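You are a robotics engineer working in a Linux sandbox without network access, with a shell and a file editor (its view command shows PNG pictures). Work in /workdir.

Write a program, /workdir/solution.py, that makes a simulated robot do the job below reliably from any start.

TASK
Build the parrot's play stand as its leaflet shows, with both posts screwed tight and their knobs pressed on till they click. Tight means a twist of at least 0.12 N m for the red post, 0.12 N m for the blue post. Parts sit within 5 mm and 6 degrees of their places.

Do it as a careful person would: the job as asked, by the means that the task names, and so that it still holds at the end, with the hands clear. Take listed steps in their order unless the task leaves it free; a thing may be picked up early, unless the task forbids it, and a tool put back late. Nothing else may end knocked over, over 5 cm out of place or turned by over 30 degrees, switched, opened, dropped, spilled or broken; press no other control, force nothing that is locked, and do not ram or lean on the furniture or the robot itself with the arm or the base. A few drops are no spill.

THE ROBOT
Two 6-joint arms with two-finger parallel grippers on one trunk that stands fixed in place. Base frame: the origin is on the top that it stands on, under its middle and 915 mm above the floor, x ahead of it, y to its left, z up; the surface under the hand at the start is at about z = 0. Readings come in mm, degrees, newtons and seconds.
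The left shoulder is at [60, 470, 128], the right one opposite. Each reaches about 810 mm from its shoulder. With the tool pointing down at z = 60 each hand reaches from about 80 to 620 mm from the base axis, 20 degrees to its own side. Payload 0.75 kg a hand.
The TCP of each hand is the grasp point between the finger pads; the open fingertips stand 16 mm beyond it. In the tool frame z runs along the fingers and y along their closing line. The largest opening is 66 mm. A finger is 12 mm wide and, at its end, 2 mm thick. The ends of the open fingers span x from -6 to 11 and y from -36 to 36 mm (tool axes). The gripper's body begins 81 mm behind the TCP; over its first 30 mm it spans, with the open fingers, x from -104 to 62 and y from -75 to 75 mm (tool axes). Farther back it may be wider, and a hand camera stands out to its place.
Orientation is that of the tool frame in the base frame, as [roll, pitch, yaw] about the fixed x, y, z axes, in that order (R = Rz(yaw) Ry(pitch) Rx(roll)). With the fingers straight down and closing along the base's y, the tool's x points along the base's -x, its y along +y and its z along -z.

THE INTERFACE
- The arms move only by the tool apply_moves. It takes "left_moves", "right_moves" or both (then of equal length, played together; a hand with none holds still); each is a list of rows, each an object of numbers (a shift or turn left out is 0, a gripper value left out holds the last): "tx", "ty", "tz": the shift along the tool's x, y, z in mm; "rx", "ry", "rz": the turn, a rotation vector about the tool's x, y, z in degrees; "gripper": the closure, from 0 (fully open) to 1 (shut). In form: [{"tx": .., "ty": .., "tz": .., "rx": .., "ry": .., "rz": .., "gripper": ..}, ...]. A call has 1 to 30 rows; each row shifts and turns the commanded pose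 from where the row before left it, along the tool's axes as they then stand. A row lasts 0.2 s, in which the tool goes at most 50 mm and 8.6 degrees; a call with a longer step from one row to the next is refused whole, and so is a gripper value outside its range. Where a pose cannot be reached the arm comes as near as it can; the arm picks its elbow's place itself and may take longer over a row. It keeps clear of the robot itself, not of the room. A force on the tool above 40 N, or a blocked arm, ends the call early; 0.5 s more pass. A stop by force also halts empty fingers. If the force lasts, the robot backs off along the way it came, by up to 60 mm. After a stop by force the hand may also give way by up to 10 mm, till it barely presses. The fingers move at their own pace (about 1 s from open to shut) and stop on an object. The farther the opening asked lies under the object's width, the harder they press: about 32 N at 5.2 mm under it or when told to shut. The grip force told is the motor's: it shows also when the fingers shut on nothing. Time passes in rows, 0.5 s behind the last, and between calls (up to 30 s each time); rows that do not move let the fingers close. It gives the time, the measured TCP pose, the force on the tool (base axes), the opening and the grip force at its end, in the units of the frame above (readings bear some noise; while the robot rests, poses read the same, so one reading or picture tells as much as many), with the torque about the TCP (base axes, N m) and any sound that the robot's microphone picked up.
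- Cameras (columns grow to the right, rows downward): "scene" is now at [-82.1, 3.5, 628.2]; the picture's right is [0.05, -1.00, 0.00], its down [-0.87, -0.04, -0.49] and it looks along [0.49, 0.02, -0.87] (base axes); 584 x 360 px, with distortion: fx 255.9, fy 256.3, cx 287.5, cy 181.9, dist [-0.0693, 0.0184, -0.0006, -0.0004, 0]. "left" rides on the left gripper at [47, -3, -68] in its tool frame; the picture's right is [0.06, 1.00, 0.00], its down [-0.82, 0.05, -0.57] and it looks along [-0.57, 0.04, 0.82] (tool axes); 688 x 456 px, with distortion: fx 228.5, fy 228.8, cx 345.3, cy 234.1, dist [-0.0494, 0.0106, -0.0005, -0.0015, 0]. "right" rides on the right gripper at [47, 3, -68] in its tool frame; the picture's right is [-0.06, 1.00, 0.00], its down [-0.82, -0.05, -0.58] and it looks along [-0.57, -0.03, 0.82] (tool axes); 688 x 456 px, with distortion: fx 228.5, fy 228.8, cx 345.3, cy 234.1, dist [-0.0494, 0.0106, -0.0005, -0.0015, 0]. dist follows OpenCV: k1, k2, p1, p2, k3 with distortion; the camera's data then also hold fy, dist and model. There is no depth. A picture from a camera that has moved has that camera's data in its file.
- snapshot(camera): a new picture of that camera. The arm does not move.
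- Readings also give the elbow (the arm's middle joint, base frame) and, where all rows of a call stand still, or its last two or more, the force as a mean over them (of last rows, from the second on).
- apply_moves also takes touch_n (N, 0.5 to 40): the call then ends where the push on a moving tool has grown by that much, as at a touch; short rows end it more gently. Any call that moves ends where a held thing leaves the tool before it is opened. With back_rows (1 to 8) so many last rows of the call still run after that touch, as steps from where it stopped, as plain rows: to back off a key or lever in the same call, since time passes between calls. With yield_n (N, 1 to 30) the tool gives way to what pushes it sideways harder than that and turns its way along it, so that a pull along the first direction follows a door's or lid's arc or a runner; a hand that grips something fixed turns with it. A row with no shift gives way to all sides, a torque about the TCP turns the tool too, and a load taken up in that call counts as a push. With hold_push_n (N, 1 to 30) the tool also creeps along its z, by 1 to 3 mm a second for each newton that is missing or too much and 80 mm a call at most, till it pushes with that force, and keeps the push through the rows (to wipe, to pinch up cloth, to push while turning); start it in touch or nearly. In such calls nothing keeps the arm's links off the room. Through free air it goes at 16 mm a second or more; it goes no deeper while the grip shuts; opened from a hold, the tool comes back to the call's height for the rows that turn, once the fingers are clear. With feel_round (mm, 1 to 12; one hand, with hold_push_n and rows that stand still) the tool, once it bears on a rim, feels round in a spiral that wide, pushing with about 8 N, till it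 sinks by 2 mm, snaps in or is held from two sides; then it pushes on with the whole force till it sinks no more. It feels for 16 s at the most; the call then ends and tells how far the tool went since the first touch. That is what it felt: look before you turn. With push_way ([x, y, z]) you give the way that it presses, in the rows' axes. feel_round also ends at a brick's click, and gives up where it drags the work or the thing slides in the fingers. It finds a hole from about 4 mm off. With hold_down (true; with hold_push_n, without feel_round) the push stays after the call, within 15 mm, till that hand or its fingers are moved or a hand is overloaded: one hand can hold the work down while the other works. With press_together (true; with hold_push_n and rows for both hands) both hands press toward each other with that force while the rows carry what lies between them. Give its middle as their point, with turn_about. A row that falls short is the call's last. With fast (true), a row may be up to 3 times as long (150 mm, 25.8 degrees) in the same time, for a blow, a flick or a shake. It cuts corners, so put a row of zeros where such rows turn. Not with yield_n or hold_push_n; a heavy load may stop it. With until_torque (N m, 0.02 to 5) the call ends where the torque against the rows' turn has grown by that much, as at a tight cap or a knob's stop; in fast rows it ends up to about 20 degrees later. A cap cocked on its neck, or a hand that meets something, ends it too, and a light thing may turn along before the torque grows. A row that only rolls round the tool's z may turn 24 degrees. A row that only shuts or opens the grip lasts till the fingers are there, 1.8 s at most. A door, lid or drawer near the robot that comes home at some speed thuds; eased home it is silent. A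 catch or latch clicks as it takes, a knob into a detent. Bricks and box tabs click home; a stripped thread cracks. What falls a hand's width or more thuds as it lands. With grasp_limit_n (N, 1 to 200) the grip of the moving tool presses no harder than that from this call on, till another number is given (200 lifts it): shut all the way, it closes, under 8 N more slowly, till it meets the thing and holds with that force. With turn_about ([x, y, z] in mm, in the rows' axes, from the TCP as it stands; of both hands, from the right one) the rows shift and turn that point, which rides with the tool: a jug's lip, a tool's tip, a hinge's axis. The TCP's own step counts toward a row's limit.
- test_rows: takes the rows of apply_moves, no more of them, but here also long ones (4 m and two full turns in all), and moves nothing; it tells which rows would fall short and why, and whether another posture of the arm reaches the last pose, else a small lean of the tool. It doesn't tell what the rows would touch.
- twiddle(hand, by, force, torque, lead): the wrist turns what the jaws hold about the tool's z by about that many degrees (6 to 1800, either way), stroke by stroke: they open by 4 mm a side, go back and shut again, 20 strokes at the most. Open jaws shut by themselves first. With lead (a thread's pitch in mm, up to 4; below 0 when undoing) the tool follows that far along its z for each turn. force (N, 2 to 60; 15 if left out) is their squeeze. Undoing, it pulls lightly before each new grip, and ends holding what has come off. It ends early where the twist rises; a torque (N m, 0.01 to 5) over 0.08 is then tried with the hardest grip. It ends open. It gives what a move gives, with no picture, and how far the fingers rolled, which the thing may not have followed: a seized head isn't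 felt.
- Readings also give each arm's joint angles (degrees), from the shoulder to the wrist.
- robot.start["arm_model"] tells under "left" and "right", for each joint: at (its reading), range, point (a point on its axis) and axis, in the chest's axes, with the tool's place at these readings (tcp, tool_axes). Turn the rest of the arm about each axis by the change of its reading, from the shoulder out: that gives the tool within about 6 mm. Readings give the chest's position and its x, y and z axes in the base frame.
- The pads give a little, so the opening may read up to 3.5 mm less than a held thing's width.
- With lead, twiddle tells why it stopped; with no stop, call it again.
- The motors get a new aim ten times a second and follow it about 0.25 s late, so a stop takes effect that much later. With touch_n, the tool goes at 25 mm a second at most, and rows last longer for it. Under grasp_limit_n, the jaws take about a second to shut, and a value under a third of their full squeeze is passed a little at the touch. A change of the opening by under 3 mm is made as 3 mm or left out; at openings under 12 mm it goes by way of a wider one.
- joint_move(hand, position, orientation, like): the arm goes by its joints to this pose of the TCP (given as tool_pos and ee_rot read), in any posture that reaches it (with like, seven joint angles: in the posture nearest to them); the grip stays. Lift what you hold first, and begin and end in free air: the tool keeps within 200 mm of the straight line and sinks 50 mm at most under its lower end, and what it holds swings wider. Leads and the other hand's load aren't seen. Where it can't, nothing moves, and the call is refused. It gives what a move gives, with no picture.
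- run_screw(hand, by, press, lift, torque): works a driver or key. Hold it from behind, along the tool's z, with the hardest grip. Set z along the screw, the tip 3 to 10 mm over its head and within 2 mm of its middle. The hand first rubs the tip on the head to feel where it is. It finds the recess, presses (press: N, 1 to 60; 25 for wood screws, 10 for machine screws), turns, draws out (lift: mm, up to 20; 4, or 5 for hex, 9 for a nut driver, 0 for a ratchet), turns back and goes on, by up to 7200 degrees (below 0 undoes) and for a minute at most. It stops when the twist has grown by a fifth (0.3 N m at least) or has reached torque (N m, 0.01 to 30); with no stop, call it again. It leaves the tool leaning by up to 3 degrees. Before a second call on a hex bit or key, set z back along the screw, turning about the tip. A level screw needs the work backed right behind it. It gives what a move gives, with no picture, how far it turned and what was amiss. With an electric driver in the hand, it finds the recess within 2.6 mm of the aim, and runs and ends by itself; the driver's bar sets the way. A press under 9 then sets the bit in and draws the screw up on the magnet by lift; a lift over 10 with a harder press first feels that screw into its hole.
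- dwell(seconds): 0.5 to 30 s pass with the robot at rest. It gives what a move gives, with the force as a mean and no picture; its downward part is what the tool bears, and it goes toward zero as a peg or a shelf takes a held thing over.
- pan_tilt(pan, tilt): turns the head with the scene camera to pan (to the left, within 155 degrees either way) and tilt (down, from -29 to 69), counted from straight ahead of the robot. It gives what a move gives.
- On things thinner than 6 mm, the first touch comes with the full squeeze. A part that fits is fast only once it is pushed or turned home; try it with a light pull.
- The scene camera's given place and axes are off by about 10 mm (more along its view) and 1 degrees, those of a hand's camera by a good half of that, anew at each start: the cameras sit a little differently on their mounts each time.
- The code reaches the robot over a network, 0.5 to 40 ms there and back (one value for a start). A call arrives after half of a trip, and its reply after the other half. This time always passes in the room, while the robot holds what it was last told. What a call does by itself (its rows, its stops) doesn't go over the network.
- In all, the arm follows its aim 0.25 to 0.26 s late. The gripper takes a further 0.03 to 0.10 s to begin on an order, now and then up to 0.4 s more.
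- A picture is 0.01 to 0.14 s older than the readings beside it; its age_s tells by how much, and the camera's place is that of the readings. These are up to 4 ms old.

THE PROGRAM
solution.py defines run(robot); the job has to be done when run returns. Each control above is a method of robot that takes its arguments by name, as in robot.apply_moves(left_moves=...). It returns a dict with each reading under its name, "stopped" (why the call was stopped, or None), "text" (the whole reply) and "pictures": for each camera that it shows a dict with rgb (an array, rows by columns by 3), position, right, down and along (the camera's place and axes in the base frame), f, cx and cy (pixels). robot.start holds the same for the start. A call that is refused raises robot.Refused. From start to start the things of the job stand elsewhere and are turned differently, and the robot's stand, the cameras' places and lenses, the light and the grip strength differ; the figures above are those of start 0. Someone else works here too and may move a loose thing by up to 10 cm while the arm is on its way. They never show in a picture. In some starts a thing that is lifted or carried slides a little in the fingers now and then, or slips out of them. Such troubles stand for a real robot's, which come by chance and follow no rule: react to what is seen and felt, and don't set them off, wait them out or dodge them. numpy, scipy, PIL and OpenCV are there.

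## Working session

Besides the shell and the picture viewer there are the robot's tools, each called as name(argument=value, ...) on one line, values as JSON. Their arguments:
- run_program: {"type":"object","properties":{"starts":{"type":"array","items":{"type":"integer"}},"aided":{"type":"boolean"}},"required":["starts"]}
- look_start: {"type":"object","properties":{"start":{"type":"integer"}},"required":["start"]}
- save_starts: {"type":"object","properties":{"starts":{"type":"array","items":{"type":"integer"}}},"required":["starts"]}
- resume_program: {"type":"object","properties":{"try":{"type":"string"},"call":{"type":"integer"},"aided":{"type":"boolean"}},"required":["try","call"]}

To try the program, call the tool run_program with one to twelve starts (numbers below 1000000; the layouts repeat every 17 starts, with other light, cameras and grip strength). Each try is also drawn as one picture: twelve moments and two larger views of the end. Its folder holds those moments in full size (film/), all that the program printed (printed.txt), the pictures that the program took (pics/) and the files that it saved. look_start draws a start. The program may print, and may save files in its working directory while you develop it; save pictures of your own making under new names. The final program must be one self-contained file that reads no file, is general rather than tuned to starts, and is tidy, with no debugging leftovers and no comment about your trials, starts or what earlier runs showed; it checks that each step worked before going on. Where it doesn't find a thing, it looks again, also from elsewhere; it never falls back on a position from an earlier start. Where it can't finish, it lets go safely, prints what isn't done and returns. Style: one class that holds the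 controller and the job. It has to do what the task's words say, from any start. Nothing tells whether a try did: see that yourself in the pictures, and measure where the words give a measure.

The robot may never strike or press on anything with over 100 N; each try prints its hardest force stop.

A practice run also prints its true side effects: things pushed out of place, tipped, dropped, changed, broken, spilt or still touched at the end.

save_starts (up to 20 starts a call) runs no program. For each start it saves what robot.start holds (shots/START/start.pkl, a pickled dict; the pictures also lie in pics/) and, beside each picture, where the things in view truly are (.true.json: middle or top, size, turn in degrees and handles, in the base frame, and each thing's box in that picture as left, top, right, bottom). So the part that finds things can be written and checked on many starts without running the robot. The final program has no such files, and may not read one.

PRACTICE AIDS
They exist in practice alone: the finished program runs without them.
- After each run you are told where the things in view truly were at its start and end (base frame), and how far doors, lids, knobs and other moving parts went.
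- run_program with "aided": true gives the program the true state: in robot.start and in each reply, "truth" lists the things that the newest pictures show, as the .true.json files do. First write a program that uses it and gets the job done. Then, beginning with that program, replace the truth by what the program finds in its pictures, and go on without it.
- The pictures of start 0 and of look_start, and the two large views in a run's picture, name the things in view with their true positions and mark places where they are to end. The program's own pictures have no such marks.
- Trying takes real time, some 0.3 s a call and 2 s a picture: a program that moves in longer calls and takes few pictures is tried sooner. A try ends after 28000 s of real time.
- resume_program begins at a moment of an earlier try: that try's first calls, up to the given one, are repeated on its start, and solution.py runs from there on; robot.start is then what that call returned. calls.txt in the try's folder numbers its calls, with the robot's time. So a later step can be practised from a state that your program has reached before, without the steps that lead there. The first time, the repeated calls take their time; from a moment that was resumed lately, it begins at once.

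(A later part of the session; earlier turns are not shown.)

```bash
cd /workdir; cat src/f_belief.py
```

```text
# ---------------------------------------------------------------- the controller and the job

PLAY = np.array([1.0, 1.0, 1.0, 0.22, 0.22, 0.22])  # how far a tool may lie from where its arm's model puts it
MISFIT = np.array([0.12, 0.12, 0.12, 0.0012, 0.0012, 0.0012, 0.35])  # of a shape in one picture: mm, radians, pixels
WRIST, SHOULDER_JOINT = np.array([0, 0, 0, 1, 1, 1.0]), np.eye(6)[1]
WORK_AREA = np.array([[-60.0, -630.0], [500.0, 630.0]])
SURVEY_SPOTS = {'left': [(250, 60), (240, 250)], 'right': [(260, -200), (340, -390)]}
TALLEST_PART = 215.0
SURROUNDINGS = [shape(solids=[solid]) for solid in (
    box(475, 600, -200, 200, 0, 100), box(505, 600, -640, 460, 0, 150), box(600, 660, -640, 460, 0, 330),
    box(410, 620, -800, -640, 0, 340), drum(50, 0, 70), box(-150, 18, -32, 32, 0, 120), box(-150, 0, -25, 25, 0, 220),
    box(-150, -25, -25, 25, 0, 560), box(-150, -10, -60, 60, 560, 700))]


def area_around(spot, reach=170.0):
    return np.clip(spot + np.array([[-reach], [reach]]), *WORK_AREA)


class Trouble(Exception):
    """A step did not go as it should."""


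class Blocked(Trouble):
    """No hand can take a part where it lies."""


class PlayStandBuilder:
    """Keeps a belief about the arms, cameras and parts, corrects it from pictures, and builds the stand.

    The belief is a tree of nodes, each with its pose in its parent's frame, and one covariance over all of them.
    """

    def __init__(self, robot):
        self.robot = robot
        self.reading = robot.start
        self.covariance = np.zeros((0, 0))
        self.nodes = []
        self.fixed = self.new_unknowns(np.zeros(6))
        self.arms = {hand: self.new_arm(hand) for hand in HANDS}
        self.cameras = {hand: arm.camera for hand, arm in self.arms.items()}
        self.cameras['scene'] = self.new_node(None, camera_pose(robot.start['pictures']['scene']), (9, 9, 11, 1, 1, 1))
        self.things = {name: self.new_thing(name, form) for name, form in kit().items()}
        self.base = self.things['base']
        self.surveying, self.watching, self.clicked = True, False, False

    # ------------------------------------------------------------ belief

    def new_unknowns(self, spreads):
        count = len(self.covariance)
        self.covariance = np.pad(self.covariance, (0, len(spreads)))
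        self.covariance[count:, count:] = np.diag(np.square(spreads))
        return np.arange(count, count + len(spreads))

    def new_node(self, parent, place, spreads, arm=None, **more):
        self.nodes.append(Record(parent=parent, place=place, at=self.new_unknowns(spreads), arm=arm, **more))
        return self.nodes[-1]

    def new_thing(self, name, form):
        """A thing is found while its place is known, and fast once it is screwed tight or has clicked; home is where it stood."""
        kind = next((word for word in name.split() if word in STYLES), 'base')
        return self.new_node(None, np.eye(4), np.zeros(6), name=name, form=form, kind=kind, style=STYLES.get(kind),
                             ends=STYLES[kind].ends if kind in STYLES else None, seat=seats().get(name),
                             home=np.eye(4), found=False, fast=kind not in ('post', 'knob'), share=0.0, shown=0.0)

    def new_arm(self, hand):
        """An arm's unknowns: its stand, each joint's offset and sag, the play that is left, and the camera's mount."""
        q = joints_of(self.reading, hand)
        told = links(hand, q)[0]
        arm = Record(hand=hand, q=q, aim=told, aim_known=False, calibrated=False, held=None, grasped=0.0, closure=0.0, opening=OPEN, errors=np.zeros(12),
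                     bias=np.zeros(6), trail=TRAIL.copy(), trail_covariance=TRAIL_SPREAD[:, None] ** 2 * np.eye(3),
                     at=self.new_unknowns([1.2, 1.2, 1.2, 2.2, 2.2, 2.5, 0, 0.12, 0.2, 0.5, 0.5, 0]),
                     mount=inverse(told) @ camera_pose(self.robot.start['pictures'][hand]))
        stand = self.new_node(None, pose(SHOULDERS[hand]), (2, 2, 2, 0.3, 0.3, 0))
        arm.tool = self.new_node(stand, np.eye(4), PLAY, arm, ends=np.outer(BOTH, 15 * Y))
        arm.camera = self.new_node(arm.tool, arm.mount, (6, 6, 6, 0.5, 0.5, 0.5))
        return arm

    def locate(self, node):
        """The pose of a node, and how each unknown would shift and turn it (as a twist about the origin)."""
        outer, slopes = self.locate(node.parent) if node.parent else (np.eye(4), np.zeros((6, len(self.covariance))))
        if node.arm:
            arm, load = node.arm, burdens(node.arm.hand, node.arm.q)
            outer = outer @ pose(-SHOULDERS[arm.hand])
            tool, points, axes = links(arm.hand, arm.q + arm.errors[:6] + arm.errors[6:] * load)
            joints = twists(apply(outer, points), axes @ outer[:3, :3].T)
            slopes[:, arm.at] = np.c_[joints, joints * load]
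            outer = outer @ tool
        place = outer @ node.place
        slopes[:3, node.at[:3]] = outer[:3, :3]
        slopes[:, node.at[3:]] = twists(place[:3, 3], outer[:3, :3].T)
        return place, slopes

    def where(self, node):
        return self.locate(node)[0]

    def known(self):
        return [thing for thing in self.things.values() if thing.found and (thing.parent is not self.base or self.base.found)]

    def put(self, thing, place, spreads, parent=None):
        """Starts the belief about a thing afresh; place and spreads are in the frame of its new parent."""
        thing.parent, thing.place = parent, place
        self.covariance[thing.at] = self.covariance[:, thing.at] = 0
        self.loosen(thing, spreads)

    def loosen(self, node, spreads):
        self.covariance[node.at, node.at] += np.square(spreads)

    def allow_slip(self, arm, amount):
        """Allows for the held thing having slid between the pads by about so much, or swung about them."""
        thing = arm.held
        ways = block_diag(np.eye(3), np.eye(3))
        ways[:3, 3:] = twists(6 * Z - thing.place[:3, 3], np.eye(3))[:3]
        ways *= amount * np.array([1, 0.3, 1, 0.5, 2, 0.5])
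        self.covariance[np.ix_(thing.at, thing.at)] += ways @ ways.T

    def correct(self, change):
        for node in self.nodes:
            node.place = nudged(node.place, change[node.at])
        for arm in self.arms.values():
            arm.errors = arm.errors + change[arm.at]

    def follow(self, arm, q):
        """Takes in new joint angles; the farther the tool went, the less is known of its play."""
        step = gap(links(arm.hand, arm.q)[0], links(arm.hand, q)[0])
        arm.q = q
        kept = np.exp(-(length(step[:3]) + 3 * length(step[3:])) / 250)
        arm.tool.place = nudged(np.eye(4), kept * gap(np.eye(4), arm.tool.place))
        self.covariance[arm.tool.at] *= kept
        self.covariance[:, arm.tool.at] *= kept
        self.loosen(arm.tool, PLAY * np.sqrt((1.08 if step.any() else 1.02) - kept ** 2))

    def note(self, reading):
        """Takes in a reply of the robot, and tells what went amiss in that call, if anything."""
        self.reading = reading
        self.clicked |= 'snap' in reading['text']
        for hand, arm in self.arms.items():
            self.follow(arm, joints_of(reading, hand))
            arm.opening = max(reading[hand + '_opening'], 0.0)
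        for arm in self.arms.values():
            if arm.held and arm.opening < 3:
                thing, arm.held = arm.held, None
                self.put(thing, self.where(thing), np.zeros(6))
                thing.found = False
                self.guess_aim(arm)
                raise Trouble(f'the {thing.name} has slipped out of the fingers')
            if arm.held and abs(arm.opening - arm.grasped) > 2:
                self.allow_slip(arm, 3)
                arm.grasped = arm.opening
        return reading['stopped'] or ('a pose is out of reach' if 'out of reach' in reading['text'] else None)

    # ------------------------------------------------------------ seeing

    def study(self, camera, picture, things, spheres):
        """Corrects the belief so that the things lie on their edges in the picture.

        Each thing is left with how many of its edge points showed and the share of them that matched.
        """
        change, trusted, count = np.zeros(len(self.covariance)), np.ones(len(things)), len(things)
        for rounds in range(12):
            picture.pose, eye_slopes = self.locate(camera)
            places, slopes = zip(*[self.locate(thing) for thing in things])
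            marks = visible_marks(picture, [(thing.form, place) for thing, place in zip(things, places)], spheres)
            owned = (marks.owners == np.arange(count)[:, None]).astype(float)
            if not len(marks.points):
                shown = share = np.zeros(count)
                break
            middles = np.array([apply(place, thing.form.middle) for thing, place in zip(things, places)])
            moves = np.array(slopes) - eye_slopes
            moves[:, :3] += np.cross(moves[:, 3:], middles[:, :, None], axis=1)
            linked = moves.reshape(6 * count, -1) @ self.covariance
            expected = linked @ moves.reshape(6 * count, -1).T
            grain = np.maximum(0.4 * length(marks.slopes), 1.0)
            rates = np.c_[marks.slopes, cross(marks.points - middles[marks.owners], marks.slopes), grain]
            own = expected.reshape(count, 6, count, 6)[np.arange(count), :, np.arange(count)]
            scatter = np.sqrt(np.abs(np.einsum('ni,nij,nj->n', rates[:, :6], own[marks.owners], rates[:, :6])))
            extra = np.minimum(3 * scatter, 45) * 0.6 ** rounds
            reaches = 2 * grain + extra
            offsets, found = find_edges(picture, marks, reaches)
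            last = rounds > 0 and np.percentile(extra / grain, 95) < 1.2 or rounds == 11
            misses, so_far = -offsets, (moves @ change).ravel()
            for narrowing in (2, 3, 4, 5, 5):
                widths = np.maximum(reaches / narrowing, 0.6 * grain)
                weights = (found * marks.weights * trusted[marks.owners] / np.maximum(widths, 0.9 * grain) ** 2
                           / (1 + (misses / widths) ** 2) ** 1.5)
                firm = ((owned * weights) @ (rates[:, :, None] * rates[:, None]).reshape(-1, 49)).reshape(-1, 7, 7)
                pull = ((owned * weights * offsets) @ rates)[..., None]
                eased = np.linalg.solve(np.eye(7) + firm * MISFIT ** 2, np.concatenate([firm, pull], 2))
                firm = block_diag(*eased[:, :6, :6])
                gain = np.linalg.inv(np.eye(6 * count) + firm @ expected)
                total = linked.T @ gain @ (firm @ so_far + eased[:, :6, 7].ravel())
                misses = ((moves @ (total - change))[marks.owners] * rates[:, :6]).sum(1) - offsets
                shown = owned @ marks.weights
                share = owned @ (marks.weights * found * (np.abs(misses) < 1.1 * grain)) / np.maximum(shown, 1)
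                if last and narrowing == 4:
                    trusted = (share > 0.3) & (shown > 4)
            self.correct(total - change)
            change = total
            if last:
                self.covariance -= linked.T @ gain @ firm @ linked
                self.covariance = (self.covariance + self.covariance.T) / 2
                break
        picture.pose = self.where(camera)
        for k, thing in enumerate(things):
            thing.shown, thing.share = shown[k], share[k]

    def calibrate(self, arm, picture):
        """Finds how a hand's camera sits on its mount, from the dark fingers in its picture; tells whether they matched."""
        fingers = Record(parent=arm.tool, place=np.eye(4), at=self.fixed, arm=None, form=finger_shape(OPEN))
        picture.pose = arm.mount
        marks = visible_marks(picture, [(fingers.form, fingers.place)], NO_SPHERES)
        shifts = lattice(*[np.arange(-16.5, 17, 1.5)] * 3)
        pixels = pixels_of(picture, marks.points - shifts[:, None])
        contrast = sample(picture.light, pixels + 4 * marks.normals) - sample(picture.light, pixels - 4 * marks.normals)
        best = shifts[np.minimum(contrast, 1).mean(1).argmax()]
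        self.put(arm.camera, shifted(arm.mount, best), (1.5, 1.5, 1.5, 0.5, 0.5, 0.5), arm.tool)
        self.study(arm.camera, picture, [fingers], NO_SPHERES)
        self.report('mount', arm.hand, best, gap(arm.mount, arm.camera.place), fingers.share)
        return fingers.share > 0.78

    def take_picture(self, name):
        """A picture with its camera's believed pose; that of a hand has its own fingers blanked out."""
        picture = develop(self.robot.snapshot(camera=name)['pictures'][name])
        if name in HANDS:
            arm = self.arms[name]
            if self.surveying and not arm.calibrated:
                arm.calibrated = self.calibrate(arm, picture)
            blank_fingers(picture, arm.camera.place, arm.opening)
        picture.pose = self.where(self.cameras[name])
        return picture

    def other_arms(self, name):
        return np.vstack([self.arm_spheres(arm) for hand, arm in self.arms.items() if hand != name])

    def look(self, name, picture=None):
        """Takes a picture and corrects the belief from it, with more doubt where it does not match at first."""
        picture = picture or self.take_picture(name)
        things, spheres, before, best = self.known(), self.other_arms(name), self.memory(), None
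        for doubt in (0, 1, 3, 7):
            self.recall(before)
            for arm in self.arms.values():
                self.loosen(arm.tool, min(doubt, 3) * PLAY * (arm.hand == name))
                if arm.held:
                    self.allow_slip(arm, doubt)
            self.loosen(self.base, doubt * np.array([1.5, 1.5, 0, 0, 0, 0.5]))
            self.study(self.cameras[name], picture, things, spheres)
            matches = [(thing.share, thing.shown) for thing in things]
            score = sum(share * np.sqrt(shown) for share, shown in matches) / max(sum(np.sqrt(shown) for _, shown in matches), 1)
            main = min([thing.share for thing in things if thing.shown > 20 and (thing is self.base or self.holder(thing))
                        or thing.shown > 40 and thing.kind == 'post' and thing.fast], default=1)
            if best is None or score + main > best[0] + 0.06:
                best = (score + main, self.memory(), matches)
            if score > 0.6 and main > 0.6 or doubt == 3 and main > 0.45:
                break
        self.recall(best[1])
        for thing, (share, shown) in zip(things, best[2]):
            thing.share, thing.shown = share, shown
        picture.pose = self.where(self.cameras[name])
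        return picture

    def holder(self, thing):
        return next((arm for arm in self.arms.values() if arm.held is thing), None)

    def pin(self, name, picture, thing, found):
        """Corrects the belief so that the thing shows about where a search of the picture has found it."""
        points = thing.form.middle + 0.6 * thing.form.radius * turnable(thing.form, found) * spokes(4) @ found[:3, :3]
        place, slopes = self.locate(thing)
        slopes = slopes - self.locate(self.cameras[name])[1]
        misses = (pixels_of(picture, apply(found, points)) - pixels_of(picture, apply(place, points))).ravel()
        rates = np.vstack([(pixels_of(picture, point + np.eye(3)) - pixels_of(picture, point)).T
                           @ (slopes[:3] + np.cross(slopes[3:], point, axis=0)) for point in apply(place, points)])
        noise = (4 if thing is self.base else 2.5) ** 2 * np.eye(len(misses))
        gain = self.covariance @ rates.T @ np.linalg.inv(rates @ self.covariance @ rates.T + noise)
        self.covariance -= gain @ rates @ self.covariance
        self.correct(gain @ misses)
        picture.pose = self.where(self.cameras[name])

    def memory(self):
        return ([(node.parent, node.place) for node in self.nodes], [arm.errors for arm in self.arms.values()],
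                self.covariance.copy())

    def recall(self, memory):
        for node, (parent, place) in zip(self.nodes, memory[0]):
            node.parent, node.place = parent, place
        for arm, errors in zip(self.arms.values(), memory[1]):
            arm.errors = errors
        self.covariance = memory[2].copy()

    def find(self, name, picture, thing, area=WORK_AREA, anyhow=False, afresh=True):
        """Searches a picture for a thing within the area, and tells whether it was there.

        With anyhow it may also have fallen, or lie on the base.  Unless afresh, the thing is taken to be where it was
        and the camera to be off.
        """
        camera, before, best = self.cameras[name], self.memory(), Record(merit=0.0)
        others = [other for other in self.known() if other is not thing and other.parent is not thing]
        spheres = np.vstack([self.other_arms(name), *[moved_spheres(self.where(other), other.form.beads)
                                                       for other in others if other is not self.base]])
        floors, slack = ([0], 0.1) if thing is self.base else ([TRAY_FLOOR / 2, BASE_TOP], 4) if anyhow else ([TRAY_FLOOR], 0.5)

        def possible(place, floor):
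            beads = moved_spheres(place, thing.form.beads)
            return self.room(beads, others).min() > -4 and (floor < BASE_TOP or self.room(beads - [0, 0, 9, 0], others).min() < 0)

        places = [(score, place) for floor in floors for lie in thing.form.lies[:None if anyhow else 1]
                  for score, place in likely_places(picture, thing.form, lie, floor, *area)[:40]
                  if score > 0.5 and (not afresh or possible(place, floor))]
        for score, place in sorted(places, key=lambda found: -found[0])[:8]:
            if afresh:
                self.put(thing, place, (100, 100, slack, slack, slack, 30 * turnable(thing.form, place)))
            self.pin(name, picture, thing, place)
            self.study(camera, picture, [thing], spheres)
            self.report('  cand', thing.name, name, round(float(score), 2), place[:3, 3], round(thing.share, 2), round(thing.shown))
            if thing.share > 0.55 and thing.shown > 10 and score * thing.share > max(best.merit, 0.36):
                best = Record(merit=score * thing.share, belief=self.memory(), match=(thing.share, thing.shown))
            self.recall(before)
            picture.pose = self.where(camera)
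            if best.merit > 0.7:
                break
        if best.merit:
            self.recall(best.belief)
            picture.pose = self.where(camera)
            thing.found, (thing.share, thing.shown) = True, best.match
        return best.merit > 0

    def has_moved(self, name, picture, thing):
        """Tells whether a loose thing matches a picture better nearby than where it was; if so it is believed there."""
        before, match, middle = self.memory(), (thing.share, thing.shown), apply(self.where(thing), thing.form.middle)
        if (self.find(name, picture, thing, area_around(middle[:2], 125), anyhow=True) and thing.share > match[0] + 0.2
                and length((apply(self.where(thing), thing.form.middle) - middle)[:2]) > 5):
            self.report('MOVED', thing.name, match, thing.share, middle, self.where(thing)[:3, 3])
            return True
        self.recall(before)
        picture.pose = self.where(self.cameras[name])
        thing.share, thing.shown = match
        return False

    def report(self, *words):
        print(*words)
```

```bash
cd /workdir; cat src/g_motion.py; cat dev/hooks.py dev/dev_solution.py dev/drop_solution.py
```

```text
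    # ------------------------------------------------------------ room
    # Joint angles in plans are the true ones; as_told() turns them into readings.

    def posture(self, arm):
        return arm.q + arm.errors[:6] + arm.errors[6:] * burdens(arm.hand, arm.q)

    def as_told(self, arm, q):
        return q - arm.errors[:6] - arm.errors[6:] * burdens(arm.hand, q - arm.errors[:6])

    def footing(self, arm):
        return arm.tool.parent.place @ pose(-SHOULDERS[arm.hand])

    def joints_to(self, arm, tools, near=np.zeros(6)):
        return joints_for(arm.hand, inverse(self.footing(arm)) @ tools @ inverse(arm.tool.place), near)

    def arm_spheres(self, arm, q=None, opening=None):
        spheres = arm_spheres(arm.hand, self.posture(arm) if q is None else q, arm.opening if opening is None else opening)
        spheres[..., :3] = apply(self.footing(arm), spheres[..., :3])
        return spheres

    def room(self, spheres, things):
        """The distance of each sphere from the things and the surroundings, as far as it matters."""
        least = np.minimum(spheres[..., 2] - spheres[..., 3], 35.0)
        scene = [(thing.form, self.where(thing)) for thing in things] + [(form, np.eye(4)) for form in SURROUNDINGS]
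        scene += [(HOLDERS[thing.kind], thing.home) for thing in things if thing.kind in HOLDERS and thing.parent is self.base]
        for form, place in scene:
            points = apply(inverse(place), spheres[..., :3])
            near = (np.abs(points - form.middle) < form.half + spheres[..., 3:] + 35).all(-1)
            if near.any():
                distances = np.min([distance_to(solid, points[near]) for solid in form.solids], 0)
                least[near] = np.minimum(least[near], distances - spheres[near][:, 3])
        return least

    def clearances(self, arm, q, opening=None, alone=False):
        """How far each sphere of the arm keeps from everything else at these postures, its own foot and limbs included.

        Unless alone, what it holds counts as part of it, and the other arm as an obstacle.
        """
        spheres = self.arm_spheres(arm, q, opening)
        limbs = spheres[..., -LIMBS:, :]
        own = np.concatenate([limbs[..., :LIMBS // 2 + 2, :], limbs[..., :1, :] + FOOT], -2)
        floors, is_limb = np.zeros(spheres.shape[-2]), np.arange(spheres.shape[-2]) >= spheres.shape[-2] - LIMBS
        floors[FINGERS:] = TRAY_RIM
        floors[:-LIMBS] += TALLEST_PART * self.surveying
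        if arm.held and not alone:
            tools, count = self.footing(arm) @ links(arm.hand, q)[0], len(arm.held.form.beads)
            spheres = np.concatenate([spheres, moved_spheres(tools @ arm.held.place, arm.held.form.beads)], -2)
            floors, is_limb = np.r_[floors, np.full(count, TRAY_FLOOR)], np.pad(is_limb, (0, count))
        least = np.min([self.room(spheres, [thing for thing in self.known() if thing is not arm.held]),
                        spheres[..., 2] - spheres[..., 3] - floors, np.where(is_limb, np.inf, sphere_gaps(spheres, own) - 5)], 0)
        return least if alone else np.minimum(least, sphere_gaps(spheres, self.other_arms(arm.hand)) - 12)

    def rate(self, arm, tools, opening):
        """Costs and joint angles for a stack of ways, each a list of tool poses; the cost is infinite where one fails."""
        q = self.joints_to(arm, tools)
        spare = leeway(q - arm.errors[:6]).min(-1)
        fine = (spare > 0) & (np.abs(q[..., 4]).min(-1) > 10) & (np.abs(np.diff(q, axis=-2, prepend=q[..., :1, :])).max((-1, -2)) < 45)
        costs = np.full(fine.shape, np.inf)
        if fine.any():
            clear = np.concatenate([self.clearances(arm, some, opening, alone=True).min(-2)
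                                    for some in np.array_split(q[fine], fine.sum() // 100 + 1)])
            groups = np.stack([group.min(-1) for group in np.split(clear, [TIPS, FINGERS], -1)], -1)
            costs[fine] = np.where((groups > [-1.5, 0, 2]).all(-1), 0, np.inf) + (
                3 * (np.maximum(1 - groups / [4, 9, 28], 0) ** 2).sum(-1) + np.maximum(12 - spare[fine], 0) / 8
                + np.maximum(np.abs(q[fine][:, 0, 3]) - 20, 0) / 60 + np.abs(q[fine][:, 0, 5]) / 400
                + np.maximum(30 - np.abs(q[fine][:, 0, 4]), 0) / 20 + np.maximum(58 - q[fine][..., 2].min(-1), 0) / 10)
        return costs, q

    def plan(self, arm, goal, margin=30.0, grace=0.0):
        """A chain of postures that leads the arm to the goal with room to spare, or None.

        The room has to grow toward the margin from each end on; for a way of grace, it need only not shrink.
        """
        start = self.posture(arm)
        ends = np.array([start, goal])
        at_ends = self.clearances(arm, ends)

        def free(a, b):
            q = joint_way(a, b, int(np.abs((b - a) * LEVERS).sum() / 25) + 2)
            away = np.abs((q[:, None] - ends) * LEVERS).sum(-1, keepdims=True)
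            needs = np.minimum(at_ends.min(-1, keepdims=True) + 0.1 * away, at_ends + 0.1 * np.maximum(away - grace, 0))
            return (self.clearances(arm, q) >= np.minimum(needs.min(1) - 0.5, margin)).all()

        if free(start, goal):
            return [start, goal]
        chance = np.random.default_rng(0)
        for boldness in (0.3, 0.6, 1.2):
            vias = []
            for end, other in (ends, ends[::-1]):
                tool = links(arm.hand, end)[0]
                raised = joints_for(arm.hand, np.array([shifted(tool, (Z - back * tool[:3, 2]) * rise / (1 + back))
                                                        for back in (0, 3) for rise in (30, 70, 120, 180)]), end)
                drawn = end + chance.normal(size=(24, 6)) * [15, 15, 25, 15, 40, 40] * boldness + [0, -35 * boldness, 0, 0, 0, 0]
                drawn += (other - end) * chance.uniform(0, 0.4, (24, 1))
                vias.append([end] + [via for via in np.vstack([raised, drawn])
                                     if leeway(via - arm.errors[:6]) > 0 and abs(via[4]) > 20 and free(end, via)])
            chains = sorted(([start, a, b, goal] for a in vias[0] for b in vias[1]),
                            key=lambda chain: length(np.diff(chain, axis=0) * LEVERS).sum())
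            for chain in chains[:40] + chains[40::6]:
                if free(chain[1], chain[2]):
                    return chain
        return None

    # ------------------------------------------------------------ moving

    def rows_to(self, arm, aims):
        """The rows that take the commanded pose through the aims."""
        rows = []
        for aim in aims:
            step = gap(arm.aim, aim)
            for part in between(arm.aim, aim, int(max(length(step[:3]) / 49, length(step[3:]) / 8.5)) + 1):
                step = gap(np.eye(4), inverse(arm.aim) @ part)
                rows.append(dict(zip(('tx', 'ty', 'tz', 'rx', 'ry', 'rz'), step.tolist()), gripper=arm.closure))
                arm.aim = part
        return rows

    def command(self, arm, aims, **options):
        """Moves the commanded pose through the aims, and tells what went amiss, if anything."""
        for first in range(0, len(aims), 24):
            rows = self.rows_to(arm, aims[first:first + 24])
            for some in (rows[:30], rows[30:]):
                amiss = some and self.note(self.robot.apply_moves(**{arm.hand + '_moves': some}, **options))
                if amiss:
                    self.guess_aim(arm)
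                    if arm.held:
                        self.allow_slip(arm, 3)
                        self.note(self.robot.dwell(seconds=1.0))
                    return amiss
        return None

    def guess_aim(self, arm):
        """After a stop, or a skill of the robot's own, the commanded pose is only roughly known."""
        arm.aim, arm.aim_known = links(arm.hand, self.ahead(arm, arm.q)[0])[0], False

    def reset_aim(self, arm):
        """Tells the arm outright to stay where it is, so that rows count from a known pose again."""
        self.guess_aim(arm)
        with suppress(self.robot.Refused):
            self.note(self.robot.joint_move(hand=arm.hand, position=arm.aim[:3, 3].tolist(),
                                            orientation=Rotation.from_matrix(arm.aim[:3, :3]).as_euler('xyz', degrees=True).tolist(),
                                            like=list(self.reading[arm.hand + '_joint angles'])))
            arm.aim_known = True

    def ahead(self, arm, told, lead=np.zeros(6)):
        """The command that brings the joints to these angles, and the terms of which their trail is made up.

        lead is 1 or -1 for a joint that is moving, and 0 for one that is to stay.
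        """
        load = burdens(arm.hand, told)
        terms = np.c_[load, lead, lead * np.abs(load)]
        return told + (arm.trail * terms).sum(1) + arm.bias, terms

    def track(self, arm, postures, free=True, **options):
        """Leads the arm through the postures; in free air, it learns from where it ends how its joints trail."""
        aims, before, lead = [], arm.q, np.zeros(6)
        for q in postures:
            told = self.as_told(arm, q)
            lead = np.clip(lead + (told - before) / 0.12, -1, 1)
            aim, terms = self.ahead(arm, told, lead)
            aims.append(aim)
            before = told
        stopped = self.command(arm, links(arm.hand, np.array(aims))[0], **options)
        arm.aim_known &= not free or abs(told[4]) < 15 or np.abs((told - arm.q) * LEVERS).max() < 25
        if free and arm.aim_known and abs(told[4]) > 15:
            linked = (arm.trail_covariance @ terms[..., None])[..., 0]
            gains = linked / ((linked * terms).sum(1) + (0.18 + 0.6 * (1 - np.abs(lead))) ** 2)[:, None]
            short = np.clip(told - arm.q, -0.6, 0.6) + arm.bias
            arm.trail += gains * short[:, None]
            arm.bias = 0.55 * short
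            arm.trail_covariance += (0.03 * TRAIL_SPREAD[:, None]) ** 2 * np.eye(3) - gains[:, :, None] * linked[:, None]
        return stopped

    def travel(self, arm, goal):
        """Takes the arm to a posture by a clear way."""
        if not arm.aim_known:
            self.reset_aim(arm)
        chain = self.plan(arm, goal) or self.plan(arm, goal, 30.0, 150.0) or self.plan(arm, goal, 12.0, 150.0)
        if not chain:
            raise Trouble(f'the {arm.hand} arm finds no clear way')
        dense = np.vstack([joint_way(a, b, 30) for a, b in zip(chain, chain[1:])])
        tools = links(arm.hand, dense)[0]
        steps = np.max([length(np.diff(tools[:, :3, 3], axis=0)) / 42, length(turn_of(inverse(tools[:-1]) @ tools[1:])) / 7.5,
                        np.abs(np.diff(dense, axis=0)).max(1) / 8], 0)
        clock = np.r_[0, np.cumsum(steps + 1e-9)]
        count = int(clock[-1]) + 1
        times = np.interp(np.arange(1, count + 4), [0, 1, count + 0.01, count + 2], [0, min(0.5, clock[-1] / 3), max(clock[-1] - 0.7, clock[-1] * 2 / 3), clock[-1]])
        self.expect_free(self.track(arm, np.array([np.interp(times, clock, joint) for joint in dense.T]).T))

    def expect_free(self, stopped):
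        if stopped:
            raise Trouble(stopped)

    def reaches(self, arm, tools):
        """Whether the arm can take these poses from its present posture."""
        q = self.joints_to(arm, tools, self.posture(arm))
        return leeway(q - arm.errors[:6]).min() > min(leeway(arm.q), -2.5) - 0.5

    def glide(self, arm, tool, pace=15.0, **options):
        """Moves the tool along a straight line, by pace a row."""
        here = self.where(arm.tool)
        step = gap(here, tool)
        tools = between(here, tool, int(max(length(step[:3]), 4 * length(step[3:])) / pace) + 1)
        if not self.reaches(arm, tools):
            raise Trouble(f'the {arm.hand} arm cannot reach')
        q = self.joints_to(arm, tools, self.posture(arm))
        self.expect_free(self.track(arm, np.vstack([q, q[-1]]), **options))

    def creep(self, arm, change, **options):
        """Turns some joints a little; the others are told to stay where their friction holds them best."""
        self.expect_free(self.track(arm, self.posture(arm) + np.outer((0.5, 1, 1), change), **options))

    def wiggle(self, arm, change, ways):
        """Turns the commanded joints by change, and swings them to and fro along three ways."""
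        times = np.linspace(0, 1, 17)[1:, None]
        swings = np.sqrt(np.abs(np.sin(np.pi * times))) * np.sin(2 * np.pi * (times * [2.5, 2.5, 1.6] + [0, 0.25, 0]))
        aims = joints_for(arm.hand, arm.aim, arm.q) + np.minimum(4 * times, 1) * change + swings @ ways
        self.expect_free(self.command(arm, links(arm.hand, aims)[0]))

    def grip(self, arm, opening, **options):
        arm.closure = float(np.clip(1 - opening / OPEN, 0, 1))
        self.command(arm, [arm.aim], **options)

    def park(self, arm):
        rest = np.array([8 * np.sign(SHOULDERS[arm.hand][1]), -32, 100, 0, 92, 0])
        if np.abs(self.posture(arm) - rest).max() > 5:
            self.travel(arm, rest)

    def take_post(self, arm, tools, costs, others):
        """Takes a hand to the cheapest of the poses that it can get to clear of other spheres; tells whether there was one."""
        if arm.closure:
            self.grip(arm, OPEN)
        more, q = self.rate(arm, tools[:, None], OPEN)
        costs = np.where(more < np.inf, costs + more + np.abs(q[:, 0, 5]) / 200, np.inf)
        roomy = (q[k, 0] for k in np.argsort(costs)[:120] if costs[k] < np.inf and self.clearances(arm, q[k]).min() > 16
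                 and sphere_gaps(self.arm_spheres(arm, q[k]), others).min() > 35)
        for posture in islice(roomy, 6):
            if self.plan(arm, posture):
                self.travel(arm, posture)
                return True
        return False

    def view(self, arm, spot, distance=370.0):
        """Takes a picture of a spot on the table with a hand's camera from above, if the arm can."""
        eye, point = arm.camera.place[:3, 3], np.r_[spot, 0.0]
        tools = (pose(point) @ ANY_YAW[:, None] @ about(1, np.array([0, -15, -30.0])) @ DOWN
                 @ pose(-eye - distance * unit([-0.27, 0, 1]))).reshape(-1, 4, 4)
        if self.take_post(arm, tools, angle_between(apply(tools, eye[None])[:, 0] - point, Z) / 15, self.other_arms(arm.hand)):
            return self.take_picture(arm.hand)
        return None

    def watch(self, arm, points, way):
        """Posts a hand's camera where it best adds to what the other hand sees of the points, out of that one's way."""
        def sharpness(cameras, spheres):
            sights = apply(inverse(cameras), points)
            seen = (np.abs(sights[..., :2]) < sights[..., 2:] * [1.2, 0.85]).all(-1) & np.array(
                [~behind_spheres(spheres, camera[:3, 3], points) for camera in cameras])
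            ways = unit(points - cameras[:, None, :3, 3])[..., :2]
            return (np.eye(2) - 0.95 * ways[..., None] * ways[..., None, :]) * (seen / length(sights) ** 2)[..., None, None]

        worker, eye = self.other(arm), arm.camera.place[:3, 3]
        spheres = np.vstack([moved_spheres(self.where(thing), thing.form.beads) for thing in self.known() if thing is not self.base])
        spheres = spheres[sphere_gaps(spheres, np.c_[points, np.zeros(len(points))]) > 25]
        tools = (pose(points.mean(0)) @ ANY_YAW[:, None, None] @ about(1, np.array([-38, -25, -10.0]))[:, None] @ DOWN
                 @ pose(-eye - np.outer((130, 170, 230, 320), unit([-0.57, 0, 1])))).reshape(-1, 4, 4)
        both = (sharpness(self.where(worker.camera)[None], spheres) + np.eye(2) / 900 ** 2
                + sharpness(tools @ arm.camera.place, np.vstack([spheres, self.arm_spheres(worker)])))
        swept = self.arm_spheres(worker, self.joints_to(worker, way, self.posture(worker))).reshape(-1, 4)
        return self.take_post(arm, tools, np.linalg.eigvalsh(both).min((1, 2)) ** -0.5 / 25, swept[~np.isnan(swept[:, 0])])
"""Dev wrapper: logs calls, saves overlays and checkpoints."""
from core import *
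import built,traceback
class Spy:
    def __init__(s,robot,B): s.r=robot;s.B=B;s.start=robot.start;s.Refused=robot.Refused;s.calls=0;s.seen={};s.last=robot.start;s.truth=robot.start.get('truth');s.robot0=s.truth or []
    def __getattr__(s,name):
        f=getattr(s.r,name)
        def g(**kw):
            if s.calls>=getattr(s.B,'limit',1e9): raise RuntimeError('call limit')
            s.calls+=1;r=f(**kw)
            if name=='snapshot': s.B.lastname=kw['camera'];s.B.lastdata=r['pictures'][kw['camera']]
            if r.get('truth'):
                s.truth=r['truth']
                held=[a.held.kind for a in s.B.arms.values() if a.held] if hasattr(s.B,'arms') else []
                for t in s.truth:
                    c=np.array(t['centre']);old=s.seen.setdefault(t['name'],[])
                    if not any(length(c-o)<4.5 for o in old):
                        if old and len(old)>=sum(u['name']==t['name'] for u in s.robot0) and not any(h in t['name'] for h in held): s.B.report('   TRUTH',t['name'],c,t['yaw'],t['tilt'])
                        old.append(c)
            if name not in('snapshot','test_rows'):
                s.last=r;extra=[l for l in r['text'].split('\n') if l and not l.startswith(('left_','right_','clock','chest','head','stops so far')) and 'joints allow' not in l]
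                if extra: s.B.report('   TEXT',name,' | '.join(extra))
            return r
        return g
class Dev(PlayStandBuilder):
    keep=True
    def __init__(s,robot,resume=None):
        s.out=open('out.txt','w');s.t0=time.time();s.n=0;s.moves=[];s.verbose=True
        os.makedirs('ov',exist_ok=True);os.makedirs('lk',exist_ok=True);os.makedirs('cp',exist_ok=True)
        if resume:
            d=pickle.load(open(resume,'rb'));s.__dict__.update(d['state']);s.robot=Spy(robot,s);s.robot.calls=d['calls'];s.reading=robot.start
            for n,f in kit().items():
                t=s.things[n];t.form=f;t.style=STYLES.get(t.kind);t.seat=seats().get(n)
                if t.style: t.ends=t.style.ends
            for t in s.things.values(): t.__dict__.setdefault('home',pose(-99*Z))
        else: super().__init__(Spy(robot,s))
    def report(s,*w):
        if w[0]=='  slide': return
        print('%4d %5.0f'%(s.robot.calls,s.reading.get('clock',0)),*[round(x,2) if isinstance(x,float) else x for x in w],file=s.out,flush=True)
    def dump(s,path,picture):
        forms={t.name:t.form for t in s.things.values()}
        for t in s.things.values(): t.form=None
        st={k:v for k,v in s.__dict__.items() if k not in('out','robot','t0','reading','moves','lastdata','limit','most_troubles')}
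        pickle.dump(dict(state=st,pic=s.lastdata,free=np.packbits(picture.free),truth=s.robot.truth),open(path,'wb'))
        for t in s.things.values(): t.form=forms[t.name]
    def checkpoint(s,tag=''):
        st={k:v for k,v in s.__dict__.items() if k not in('out','robot','t0','reading','moves','lastdata','limit','most_troubles')}
        pickle.dump(dict(state=st,calls=s.robot.calls),open('cp/%d.pkl'%s.robot.calls,'wb'));s.report('CHECKPOINT',tag,'real %.0f'%(time.time()-s.t0))
        if tag=='trouble':
            s.most_troubles=getattr(s,'most_troubles',99)-1
            if s.most_troubles<=0: raise RuntimeError('trouble limit')
    def look(s,name,picture=None):
        cam=s.cameras[name];picture=picture or s.take_picture(name);p0=s.where(cam)
        if s.keep: s.dump('lk/%d.pkl'%s.robot.calls,picture)
        super().look(name,picture)
        if s.verbose: s.report('  look',name,gap(p0,s.where(cam)),' '.join('%s:%d/%d'%(t.name[0]+t.name.split()[-1][0],100*t.share,t.shown) for t in s.known() if t.shown>(5 if s.verbose==2 else 20) and (s.verbose==2 or t is s.base or t.parent or t.share<.4)))
        cv2.imwrite('ov/%04d_%s.jpg'%(s.robot.calls,name),overlay(s,picture,name,1.5,label='%d %s'%(s.robot.calls,name)),[cv2.IMWRITE_JPEG_QUALITY,90])
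        return picture
    def track(s,arm,postures,free=True,**o):
        q0=arm.q.copy();r=super().track(arm,postures,free,**o)
        s.moves.append((arm.hand,q0,[s.as_told(arm,q) for q in postures[-4:]],arm.q.copy(),free,r,len(postures),s.robot.calls))
        return r
    def errors(s):
        if not s.robot.truth: return
        TR=truth_poses(s.robot.truth);o=[]
        for t in s.known():
            c=[v for k,v in TR.items() if k==t.name or t.name[-1].isdigit() and k[:3]==t.name[:3]]
            if c: P=s.where(t);Q=min(c,key=lambda Q:length(Q[:3,3]-P[:3,3]));o.append('%s %s'%(t.name,(P[:3,3]-Q[:3,3]).round().astype(int)))
        s.report('ERR',' '.join(o))
    def guarded(s,f):
        try: f()
        except Exception: s.report(traceback.format_exc());print(traceback.format_exc()[-120:])
        pickle.dump(s.moves,open('moves.pkl','wb'));s.report('END real %.0f'%(time.time()-s.t0))
import sys; sys.path.insert(0,'/workdir/dev')
from hooks import *
def run(robot):
    B=Dev(robot);B.limit=1300;B.most_troubles=9
    B.guarded(B.run)
import sys; sys.path.insert(0,'/workdir/dev')
from hooks import *
class Drop(Dev):
    """Emulates a slip-out at the first lift of each part."""
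    def lift(s,arm,height):
        super().lift(arm,height)
        done=s.__dict__.setdefault('dropped',set())
        if arm.held and height==30 and arm.held.name not in done and arm.held.kind!='post':
            done.add(arm.held.name);s.report('DROP',arm.held.name)
            s.robot.apply_moves(**{arm.hand+'_moves':[{'gripper':max(0,1-(arm.held.style.width+5)/OPEN)}]})
            s.note(s.robot.apply_moves(**{arm.hand+'_moves':[{'gripper':1}]}))
def run(robot):
    B=Drop(robot);B.limit=1700;B.most_troubles=30
    B.guarded(B.run)
```

```bash
cd /workdir; cat src/a_geometry.py src/b_shapes.py
```

```text
"""Builds the parrot's play stand with two arms, steered by the hand cameras.

Lengths are in mm and angles in degrees.  A pose is a 4 x 4 matrix, in the robot's base frame unless said otherwise.
"""
from contextlib import suppress
from itertools import groupby, islice
from types import SimpleNamespace as Record

import cv2
import numpy as np
from scipy.linalg import block_diag
from scipy.spatial.transform import Rotation

X, Y, Z = np.eye(3)


# ---------------------------------------------------------------- poses (most of these also take stacks of them)

def length(v):
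    return np.linalg.norm(v, axis=-1)


def unit(v):
    v = np.asarray(v, float)
    return v / np.maximum(length(v), 1e-9)[..., None]


def cross(a, b):
    return a[..., [1, 2, 0]] * b[..., [2, 0, 1]] - a[..., [2, 0, 1]] * b[..., [1, 2, 0]]


def turn(vector):
    """The rotation matrix of a rotation vector."""
    return cv2.Rodrigues(np.radians(np.asarray(vector, float)))[0]


def turn_of(matrix):
    """The rotation vector of a rotation matrix."""
    return Rotation.from_matrix(matrix[..., :3, :3]).as_rotvec(degrees=True)


def about(axis, angle):
    """The pose that turns about axis 0, 1 or 2."""
    angle = np.radians(angle)
    i, j = (axis + 1) % 3, (axis + 2) % 3
    t = np.zeros(np.shape(angle) + (4, 4))
    t[..., axis, axis] = t[..., 3, 3] = 1
    t[..., i, i] = t[..., j, j] = np.cos(angle)
    t[..., j, i], t[..., i, j] = np.sin(angle), -np.sin(angle)
    return t


def pose(place=(0, 0, 0), axes=None):
    t = np.tile(np.eye(4), np.shape(place)[:-1] + (1, 1))
    t[..., :3, 3] = place
    if axes is not None:
        t[..., :3, :3] = axes
    return t


def flat(x, y, z, yaw=0.0):
    return pose((x, y, z)) @ about(2, yaw)


def inverse(t):
    back = np.swapaxes(t[..., :3, :3], -1, -2)
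    return pose(-(back @ t[..., :3, 3:])[..., 0], back)


def apply(t, points):
    return np.asarray(points, float) @ np.swapaxes(t[..., :3, :3], -1, -2) + (t[..., None, :3, 3] if t.ndim > 2 else t[:3, 3])


def shifted(t, shift):
    return pose(shift) @ t


def nudged(t, step):
    """The pose shifted by step[:3] and turned about its own origin by step[3:], in the outer axes."""
    return pose(t[:3, 3] + step[:3], turn(step[3:6]) @ t[:3, :3])


def gap(a, b):
    """The step with which nudged() takes pose a to pose b."""
    return np.r_[b[:3, 3] - a[:3, 3], turn_of(b[:3, :3] @ a[:3, :3].T)]


def between(a, b, count):
    """So many evenly spaced poses after a, up to b."""
    step = gap(a, b)
    return np.array([nudged(a, step * (i + 1) / count) for i in range(count)])


def yaw_of(t):
    return np.degrees(np.arctan2(t[1, 0], t[0, 0]))


def wrap(angle, period=360.0):
    return (angle + period / 2) % period - period / 2


def angle_between(a, b):
    return np.degrees(np.arccos(np.clip((unit(a) * unit(b)).sum(-1), -1, 1)))


def align(a, b):
    """The smallest rotation that takes direction a to direction b."""
    return turn(unit(np.cross(a, b)) * angle_between(a, b))


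def twists(points, axes):
    """How turns of one degree about these axes shift and turn whatever lies at the origin: a column for each."""
    axes = np.radians(axes)
    return np.vstack([cross(np.broadcast_to(points, axes.shape), axes).T, axes.T])


# ---------------------------------------------------------------- shapes
# A shape lists what of a thing can be seen (edges, rods, a ball), the room it takes up (solids), and the paint to
# look for when searching for it (probes).  An edge is a set of points, each with its tangent and the normals of the
# two faces that meet there; a painted edge lies within one face.

HUES = ('wood', 'red', 'blue', 'green', 'yellow', 'orange', 'dark', 'steel', 'finger')
STEP = 3.0
NO_SPHERES = np.zeros((0, 4))


def edge(points, tangents, first, second, hue, painted=False, step=STEP):
    rows = np.zeros((len(points), 15))
    rows[:, 0:3], rows[:, 3:6], rows[:, 6:9], rows[:, 9:12] = points, tangents, first, second
    rows[:, 12:] = HUES.index(hue), step, painted
    return rows


def spread(a, b, step=STEP):
    a, b = np.asarray(a, float), np.asarray(b, float)
    count = max(2, round(length(b - a) / step))
    return a + np.outer((np.arange(count) + 1) / (count + 1), b - a)


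def line(a, b, first, second, hue, painted=False, step=STEP):
    return edge(spread(a, b, step), unit(np.subtract(b, a)), first, second, hue, painted, step)


def spokes(count, axis=Z):
    """So many directions all round an axis."""
    u = unit(cross(axis, Y if abs(axis[1]) < 0.9 else X))
    angles = np.linspace(0, 2 * np.pi, count, endpoint=False)
    return np.outer(np.cos(angles), u) + np.outer(np.sin(angles), cross(axis, u))


def circle(centre, axis, radius, hue, painted=False, side=1, step=2.5, bevel=(0, 0)):
    """A rim whose flat face looks along axis; side is -1 where the thing lies outside the circle."""
    out = spokes(max(12, round(6.3 * radius / step)), axis)
    return edge(centre + radius * out, cross(axis, out), unit(axis + bevel[0] * side * out),
                unit(side * out + bevel[1] * axis), hue, painted, step)


def outline(corners, normal, hue, painted=False, step=STEP):
    """The edges of a flat face whose corners run anticlockwise about its normal."""
    corners = np.asarray(corners, float)
    return np.vstack([line(a, b, normal, unit(cross(b - a, normal)), hue, painted, step)
                      for a, b in zip(corners, np.roll(corners, -1, 0))])


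def prism(corners, rise, hue, step=STEP):
    """The edges of a face (corners anticlockwise about rise) that is drawn out by rise."""
    corners, up = np.asarray(corners, float), unit(rise)
    rows = [outline(corners + rise, up, hue, step=step), outline(corners[::-1], -up, hue, step=step)]
    for a, b, c in zip(np.roll(corners, 1, 0), corners, np.roll(corners, -1, 0)):
        if cross(b - a, c - b) @ up > 0:
            rows.append(line(b, b + rise, unit(cross(b - a, up)), unit(cross(c - b, up)), hue, step=step))
    return np.vstack(rows)


def rectangle(x0, x1, y0, y1, z):
    return [(x0, y0, z), (x1, y0, z), (x1, y1, z), (x0, y1, z)]


def rod(a, b, radius, hue):
    points = spread(a, b)
    rows = np.zeros((len(points), 9))
    rows[:, 0:3], rows[:, 3:6], rows[:, 6:] = points, unit(np.subtract(b, a)), (radius, HUES.index(hue), STEP)
    return rows


def box(x0, x1, y0, y1, z0, z1, round_about=None):
    """A solid: a box, or the cylinder in it about the given axis (0, 1 or 2)."""
    low, high = np.array([x0, y0, z0], float), np.array([x1, y1, z1], float)
    return Record(middle=(low + high) / 2, half=(high - low) / 2, axis=round_about)


def drum(radius, z0, z1, x=0.0, y=0.0):
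    return box(x - radius, x + radius, y - radius, y + radius, z0, z1, 2)


def lattice(xs, ys, zs):
    return np.stack(np.meshgrid(xs, ys, zs, indexing='ij'), -1).reshape(-1, 3).astype(float)


def beads(solid, most=8.0):
    """Spheres (x, y, z, radius) that fill a solid."""
    radius = min(most, solid.half.min())
    reach = solid.half - radius
    points = lattice(*[np.linspace(-r, r, int(np.ceil(2 * r / max(1.5 * radius, 9))) + 1) for r in reach])
    if solid.axis is not None:
        across = np.arange(3) != solid.axis
        points[:, across] /= np.maximum(length(points[:, across]) / max(reach[across][0], 1e-6), 1)[:, None]
    return np.c_[points + solid.middle, np.full(len(points), radius)]


def moved_spheres(t, spheres):
    centres = apply(t, spheres[:, :3])
    return np.concatenate([centres, np.broadcast_to(spheres[:, 3:], centres.shape[:-1] + (1,))], -1)


def sphere_gaps(spheres, others):
    """The distance from each sphere to the nearest of the others."""
    others = np.swapaxes(others, -1, -2)
    centres = others[..., :3, :]
    squares = (spheres[..., :3] ** 2).sum(-1, keepdims=True) + (centres ** 2).sum(-2, keepdims=True) - 2 * spheres[..., :3] @ centres
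    return (np.sqrt(np.maximum(squares, 0)) - spheres[..., 3:] - others[..., 3:, :]).min(-1)


def shape(edges=(), rods=(), ball=None, well=None, solids=(), probes=(), period=0, rest=0.0, falls=()):
    """period is the turn about z after which it looks the same (0: any), rest the height of its origin on a top.

    falls are the other poses in which it may come to lie on a top.  A well is an edge inside the thing, with the
    radius and height of the mouth through which it shows.
    """
    corners = np.array([solid.middle + sign * solid.half for solid in solids for sign in (-1, 1)] or [np.zeros(3)])
    middle, half = (corners.max(0) + corners.min(0)) / 2, np.ptp(corners, axis=0) / 2
    return Record(edges=np.vstack([np.zeros((0, 15)), *edges]), rods=np.vstack([np.zeros((0, 9)), *rods]), ball=ball, well=well,
                  solids=solids, beads=np.vstack([NO_SPHERES, *map(beads, solids)]), middle=middle, half=half,
                  radius=length(half) + 2, probes=probes, period=period, lies=[pose(rest * Z), *falls])


def turnable(form, place):
    """Whether a turn about the vertical shows on a shape in that pose."""
    return bool(form.period or abs(place[2, 2]) < 0.9)


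def contour(form, eye):
    """The points of a shape that can show as an edge from eye: rows of point, tangent, outward way, hue, spacing,
    and the point at which its line of sight leaves the shape.
    """
    e = form.edges
    sight = unit(eye - e[:, 0:3])
    first, second = (sight * e[:, 6:9]).sum(1), (sight * e[:, 9:12]).sum(1)
    painted = e[:, 14] > 0
    out = np.where(painted[:, None], e[:, 9:12], e[:, 6:9] + e[:, 9:12])
    rows = [np.c_[e[:, 0:6], out, e[:, 12:14]][np.where(painted, first > 0.15, first * second < 0)]]
    r = form.rods
    across = eye - r[:, 0:3]
    across -= (across * r[:, 3:6]).sum(1, keepdims=True) * r[:, 3:6]
    cos = r[:, 6] / np.maximum(length(across), 1e-6)
    r, across, cos = r[cos < 0.9], unit(across[cos < 0.9]), cos[cos < 0.9, None]
    for sign in (1, -1):
        out = cos * across + sign * np.sqrt(1 - cos ** 2) * cross(r[:, 3:6], across)
        rows.append(np.c_[r[:, 0:3] + r[:, 6:7] * out, r[:, 3:6], out, r[:, 7:9]])
    if form.ball:
        middle, radius, hue = form.ball
        way = unit(eye - middle)
        cos = min(radius / length(eye - middle), 0.9)
        rim = circle(middle + radius * cos * way, way, radius * np.sqrt(1 - cos ** 2), hue, step=2.0)
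        rows.append(np.c_[rim[:, 0:6], rim[:, 9:14]][rim[:, 2] > 1.0])
    rows = [np.c_[some, some[:, 0:3]] for some in rows]
    if form.well and eye[2] > form.well[2]:
        floor, radius, height = form.well
        exits = floor[:, 0:3] + (eye - floor[:, 0:3]) * (height - floor[:, 2:3]) / (eye[2] - floor[:, 2:3])
        rows.append(np.c_[floor[:, 0:6], floor[:, 9:14], exits][length(exits[:, :2]) < radius])
    return np.vstack(rows)


def hides(solid, eye, points, margins):
    """Which of the points lie behind the solid, grown by their margins, as seen from eye."""
    start, way, half = eye - solid.middle, points - eye, np.maximum(solid.half + margins[:, None], 0.1)
    way = np.where(np.abs(way) < 1e-9, 1e-9, way)
    a, b = (-half - start) / way, (half - start) / way
    enter, leave = np.minimum(a, b), np.maximum(a, b)
    if solid.axis is not None:
        i, j = [k for k in range(3) if k != solid.axis]
        square = way[:, i] ** 2 + way[:, j] ** 2
        middle = -(start[i] * way[:, i] + start[j] * way[:, j]) / square
        chord = middle ** 2 - (start[i] ** 2 + start[j] ** 2 - half[:, i] ** 2) / square
        root = np.sqrt(np.maximum(chord, 0))
        enter[:, i], leave[:, i] = middle - root, np.where(chord > 0, middle + root, -1)
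    enter, leave = enter.max(1), leave.min(1)
    return (enter < leave) & (enter < 1 - (2.0 + 2 * np.maximum(margins, 0)) / length(way)) & (leave > 0)


def behind_spheres(spheres, eye, points):
    """For each of the points, whether any sphere (x, y, z, radius) stands between it and eye."""
    centres = spheres[:, :3] - eye
    along = unit(points - eye) @ centres.T
    return (((centres ** 2).sum(1) - along ** 2 < spheres[:, 3] ** 2) & (along > 0)
            & (along < length(points - eye)[:, None])).any(1)


def distance_to(solid, points):
    """The distance of the points from the solid, below zero inside it."""
    d = np.abs(points - solid.middle)
    if solid.axis is None:
        d = d - solid.half
    else:
        i, j = [k for k in range(3) if k != solid.axis]
        d = np.stack([np.hypot(d[..., i], d[..., j]) - solid.half[i], d[..., solid.axis] - solid.half[solid.axis]], -1)
    return length(np.maximum(d, 0)) + np.minimum(d.max(-1), 0)
```

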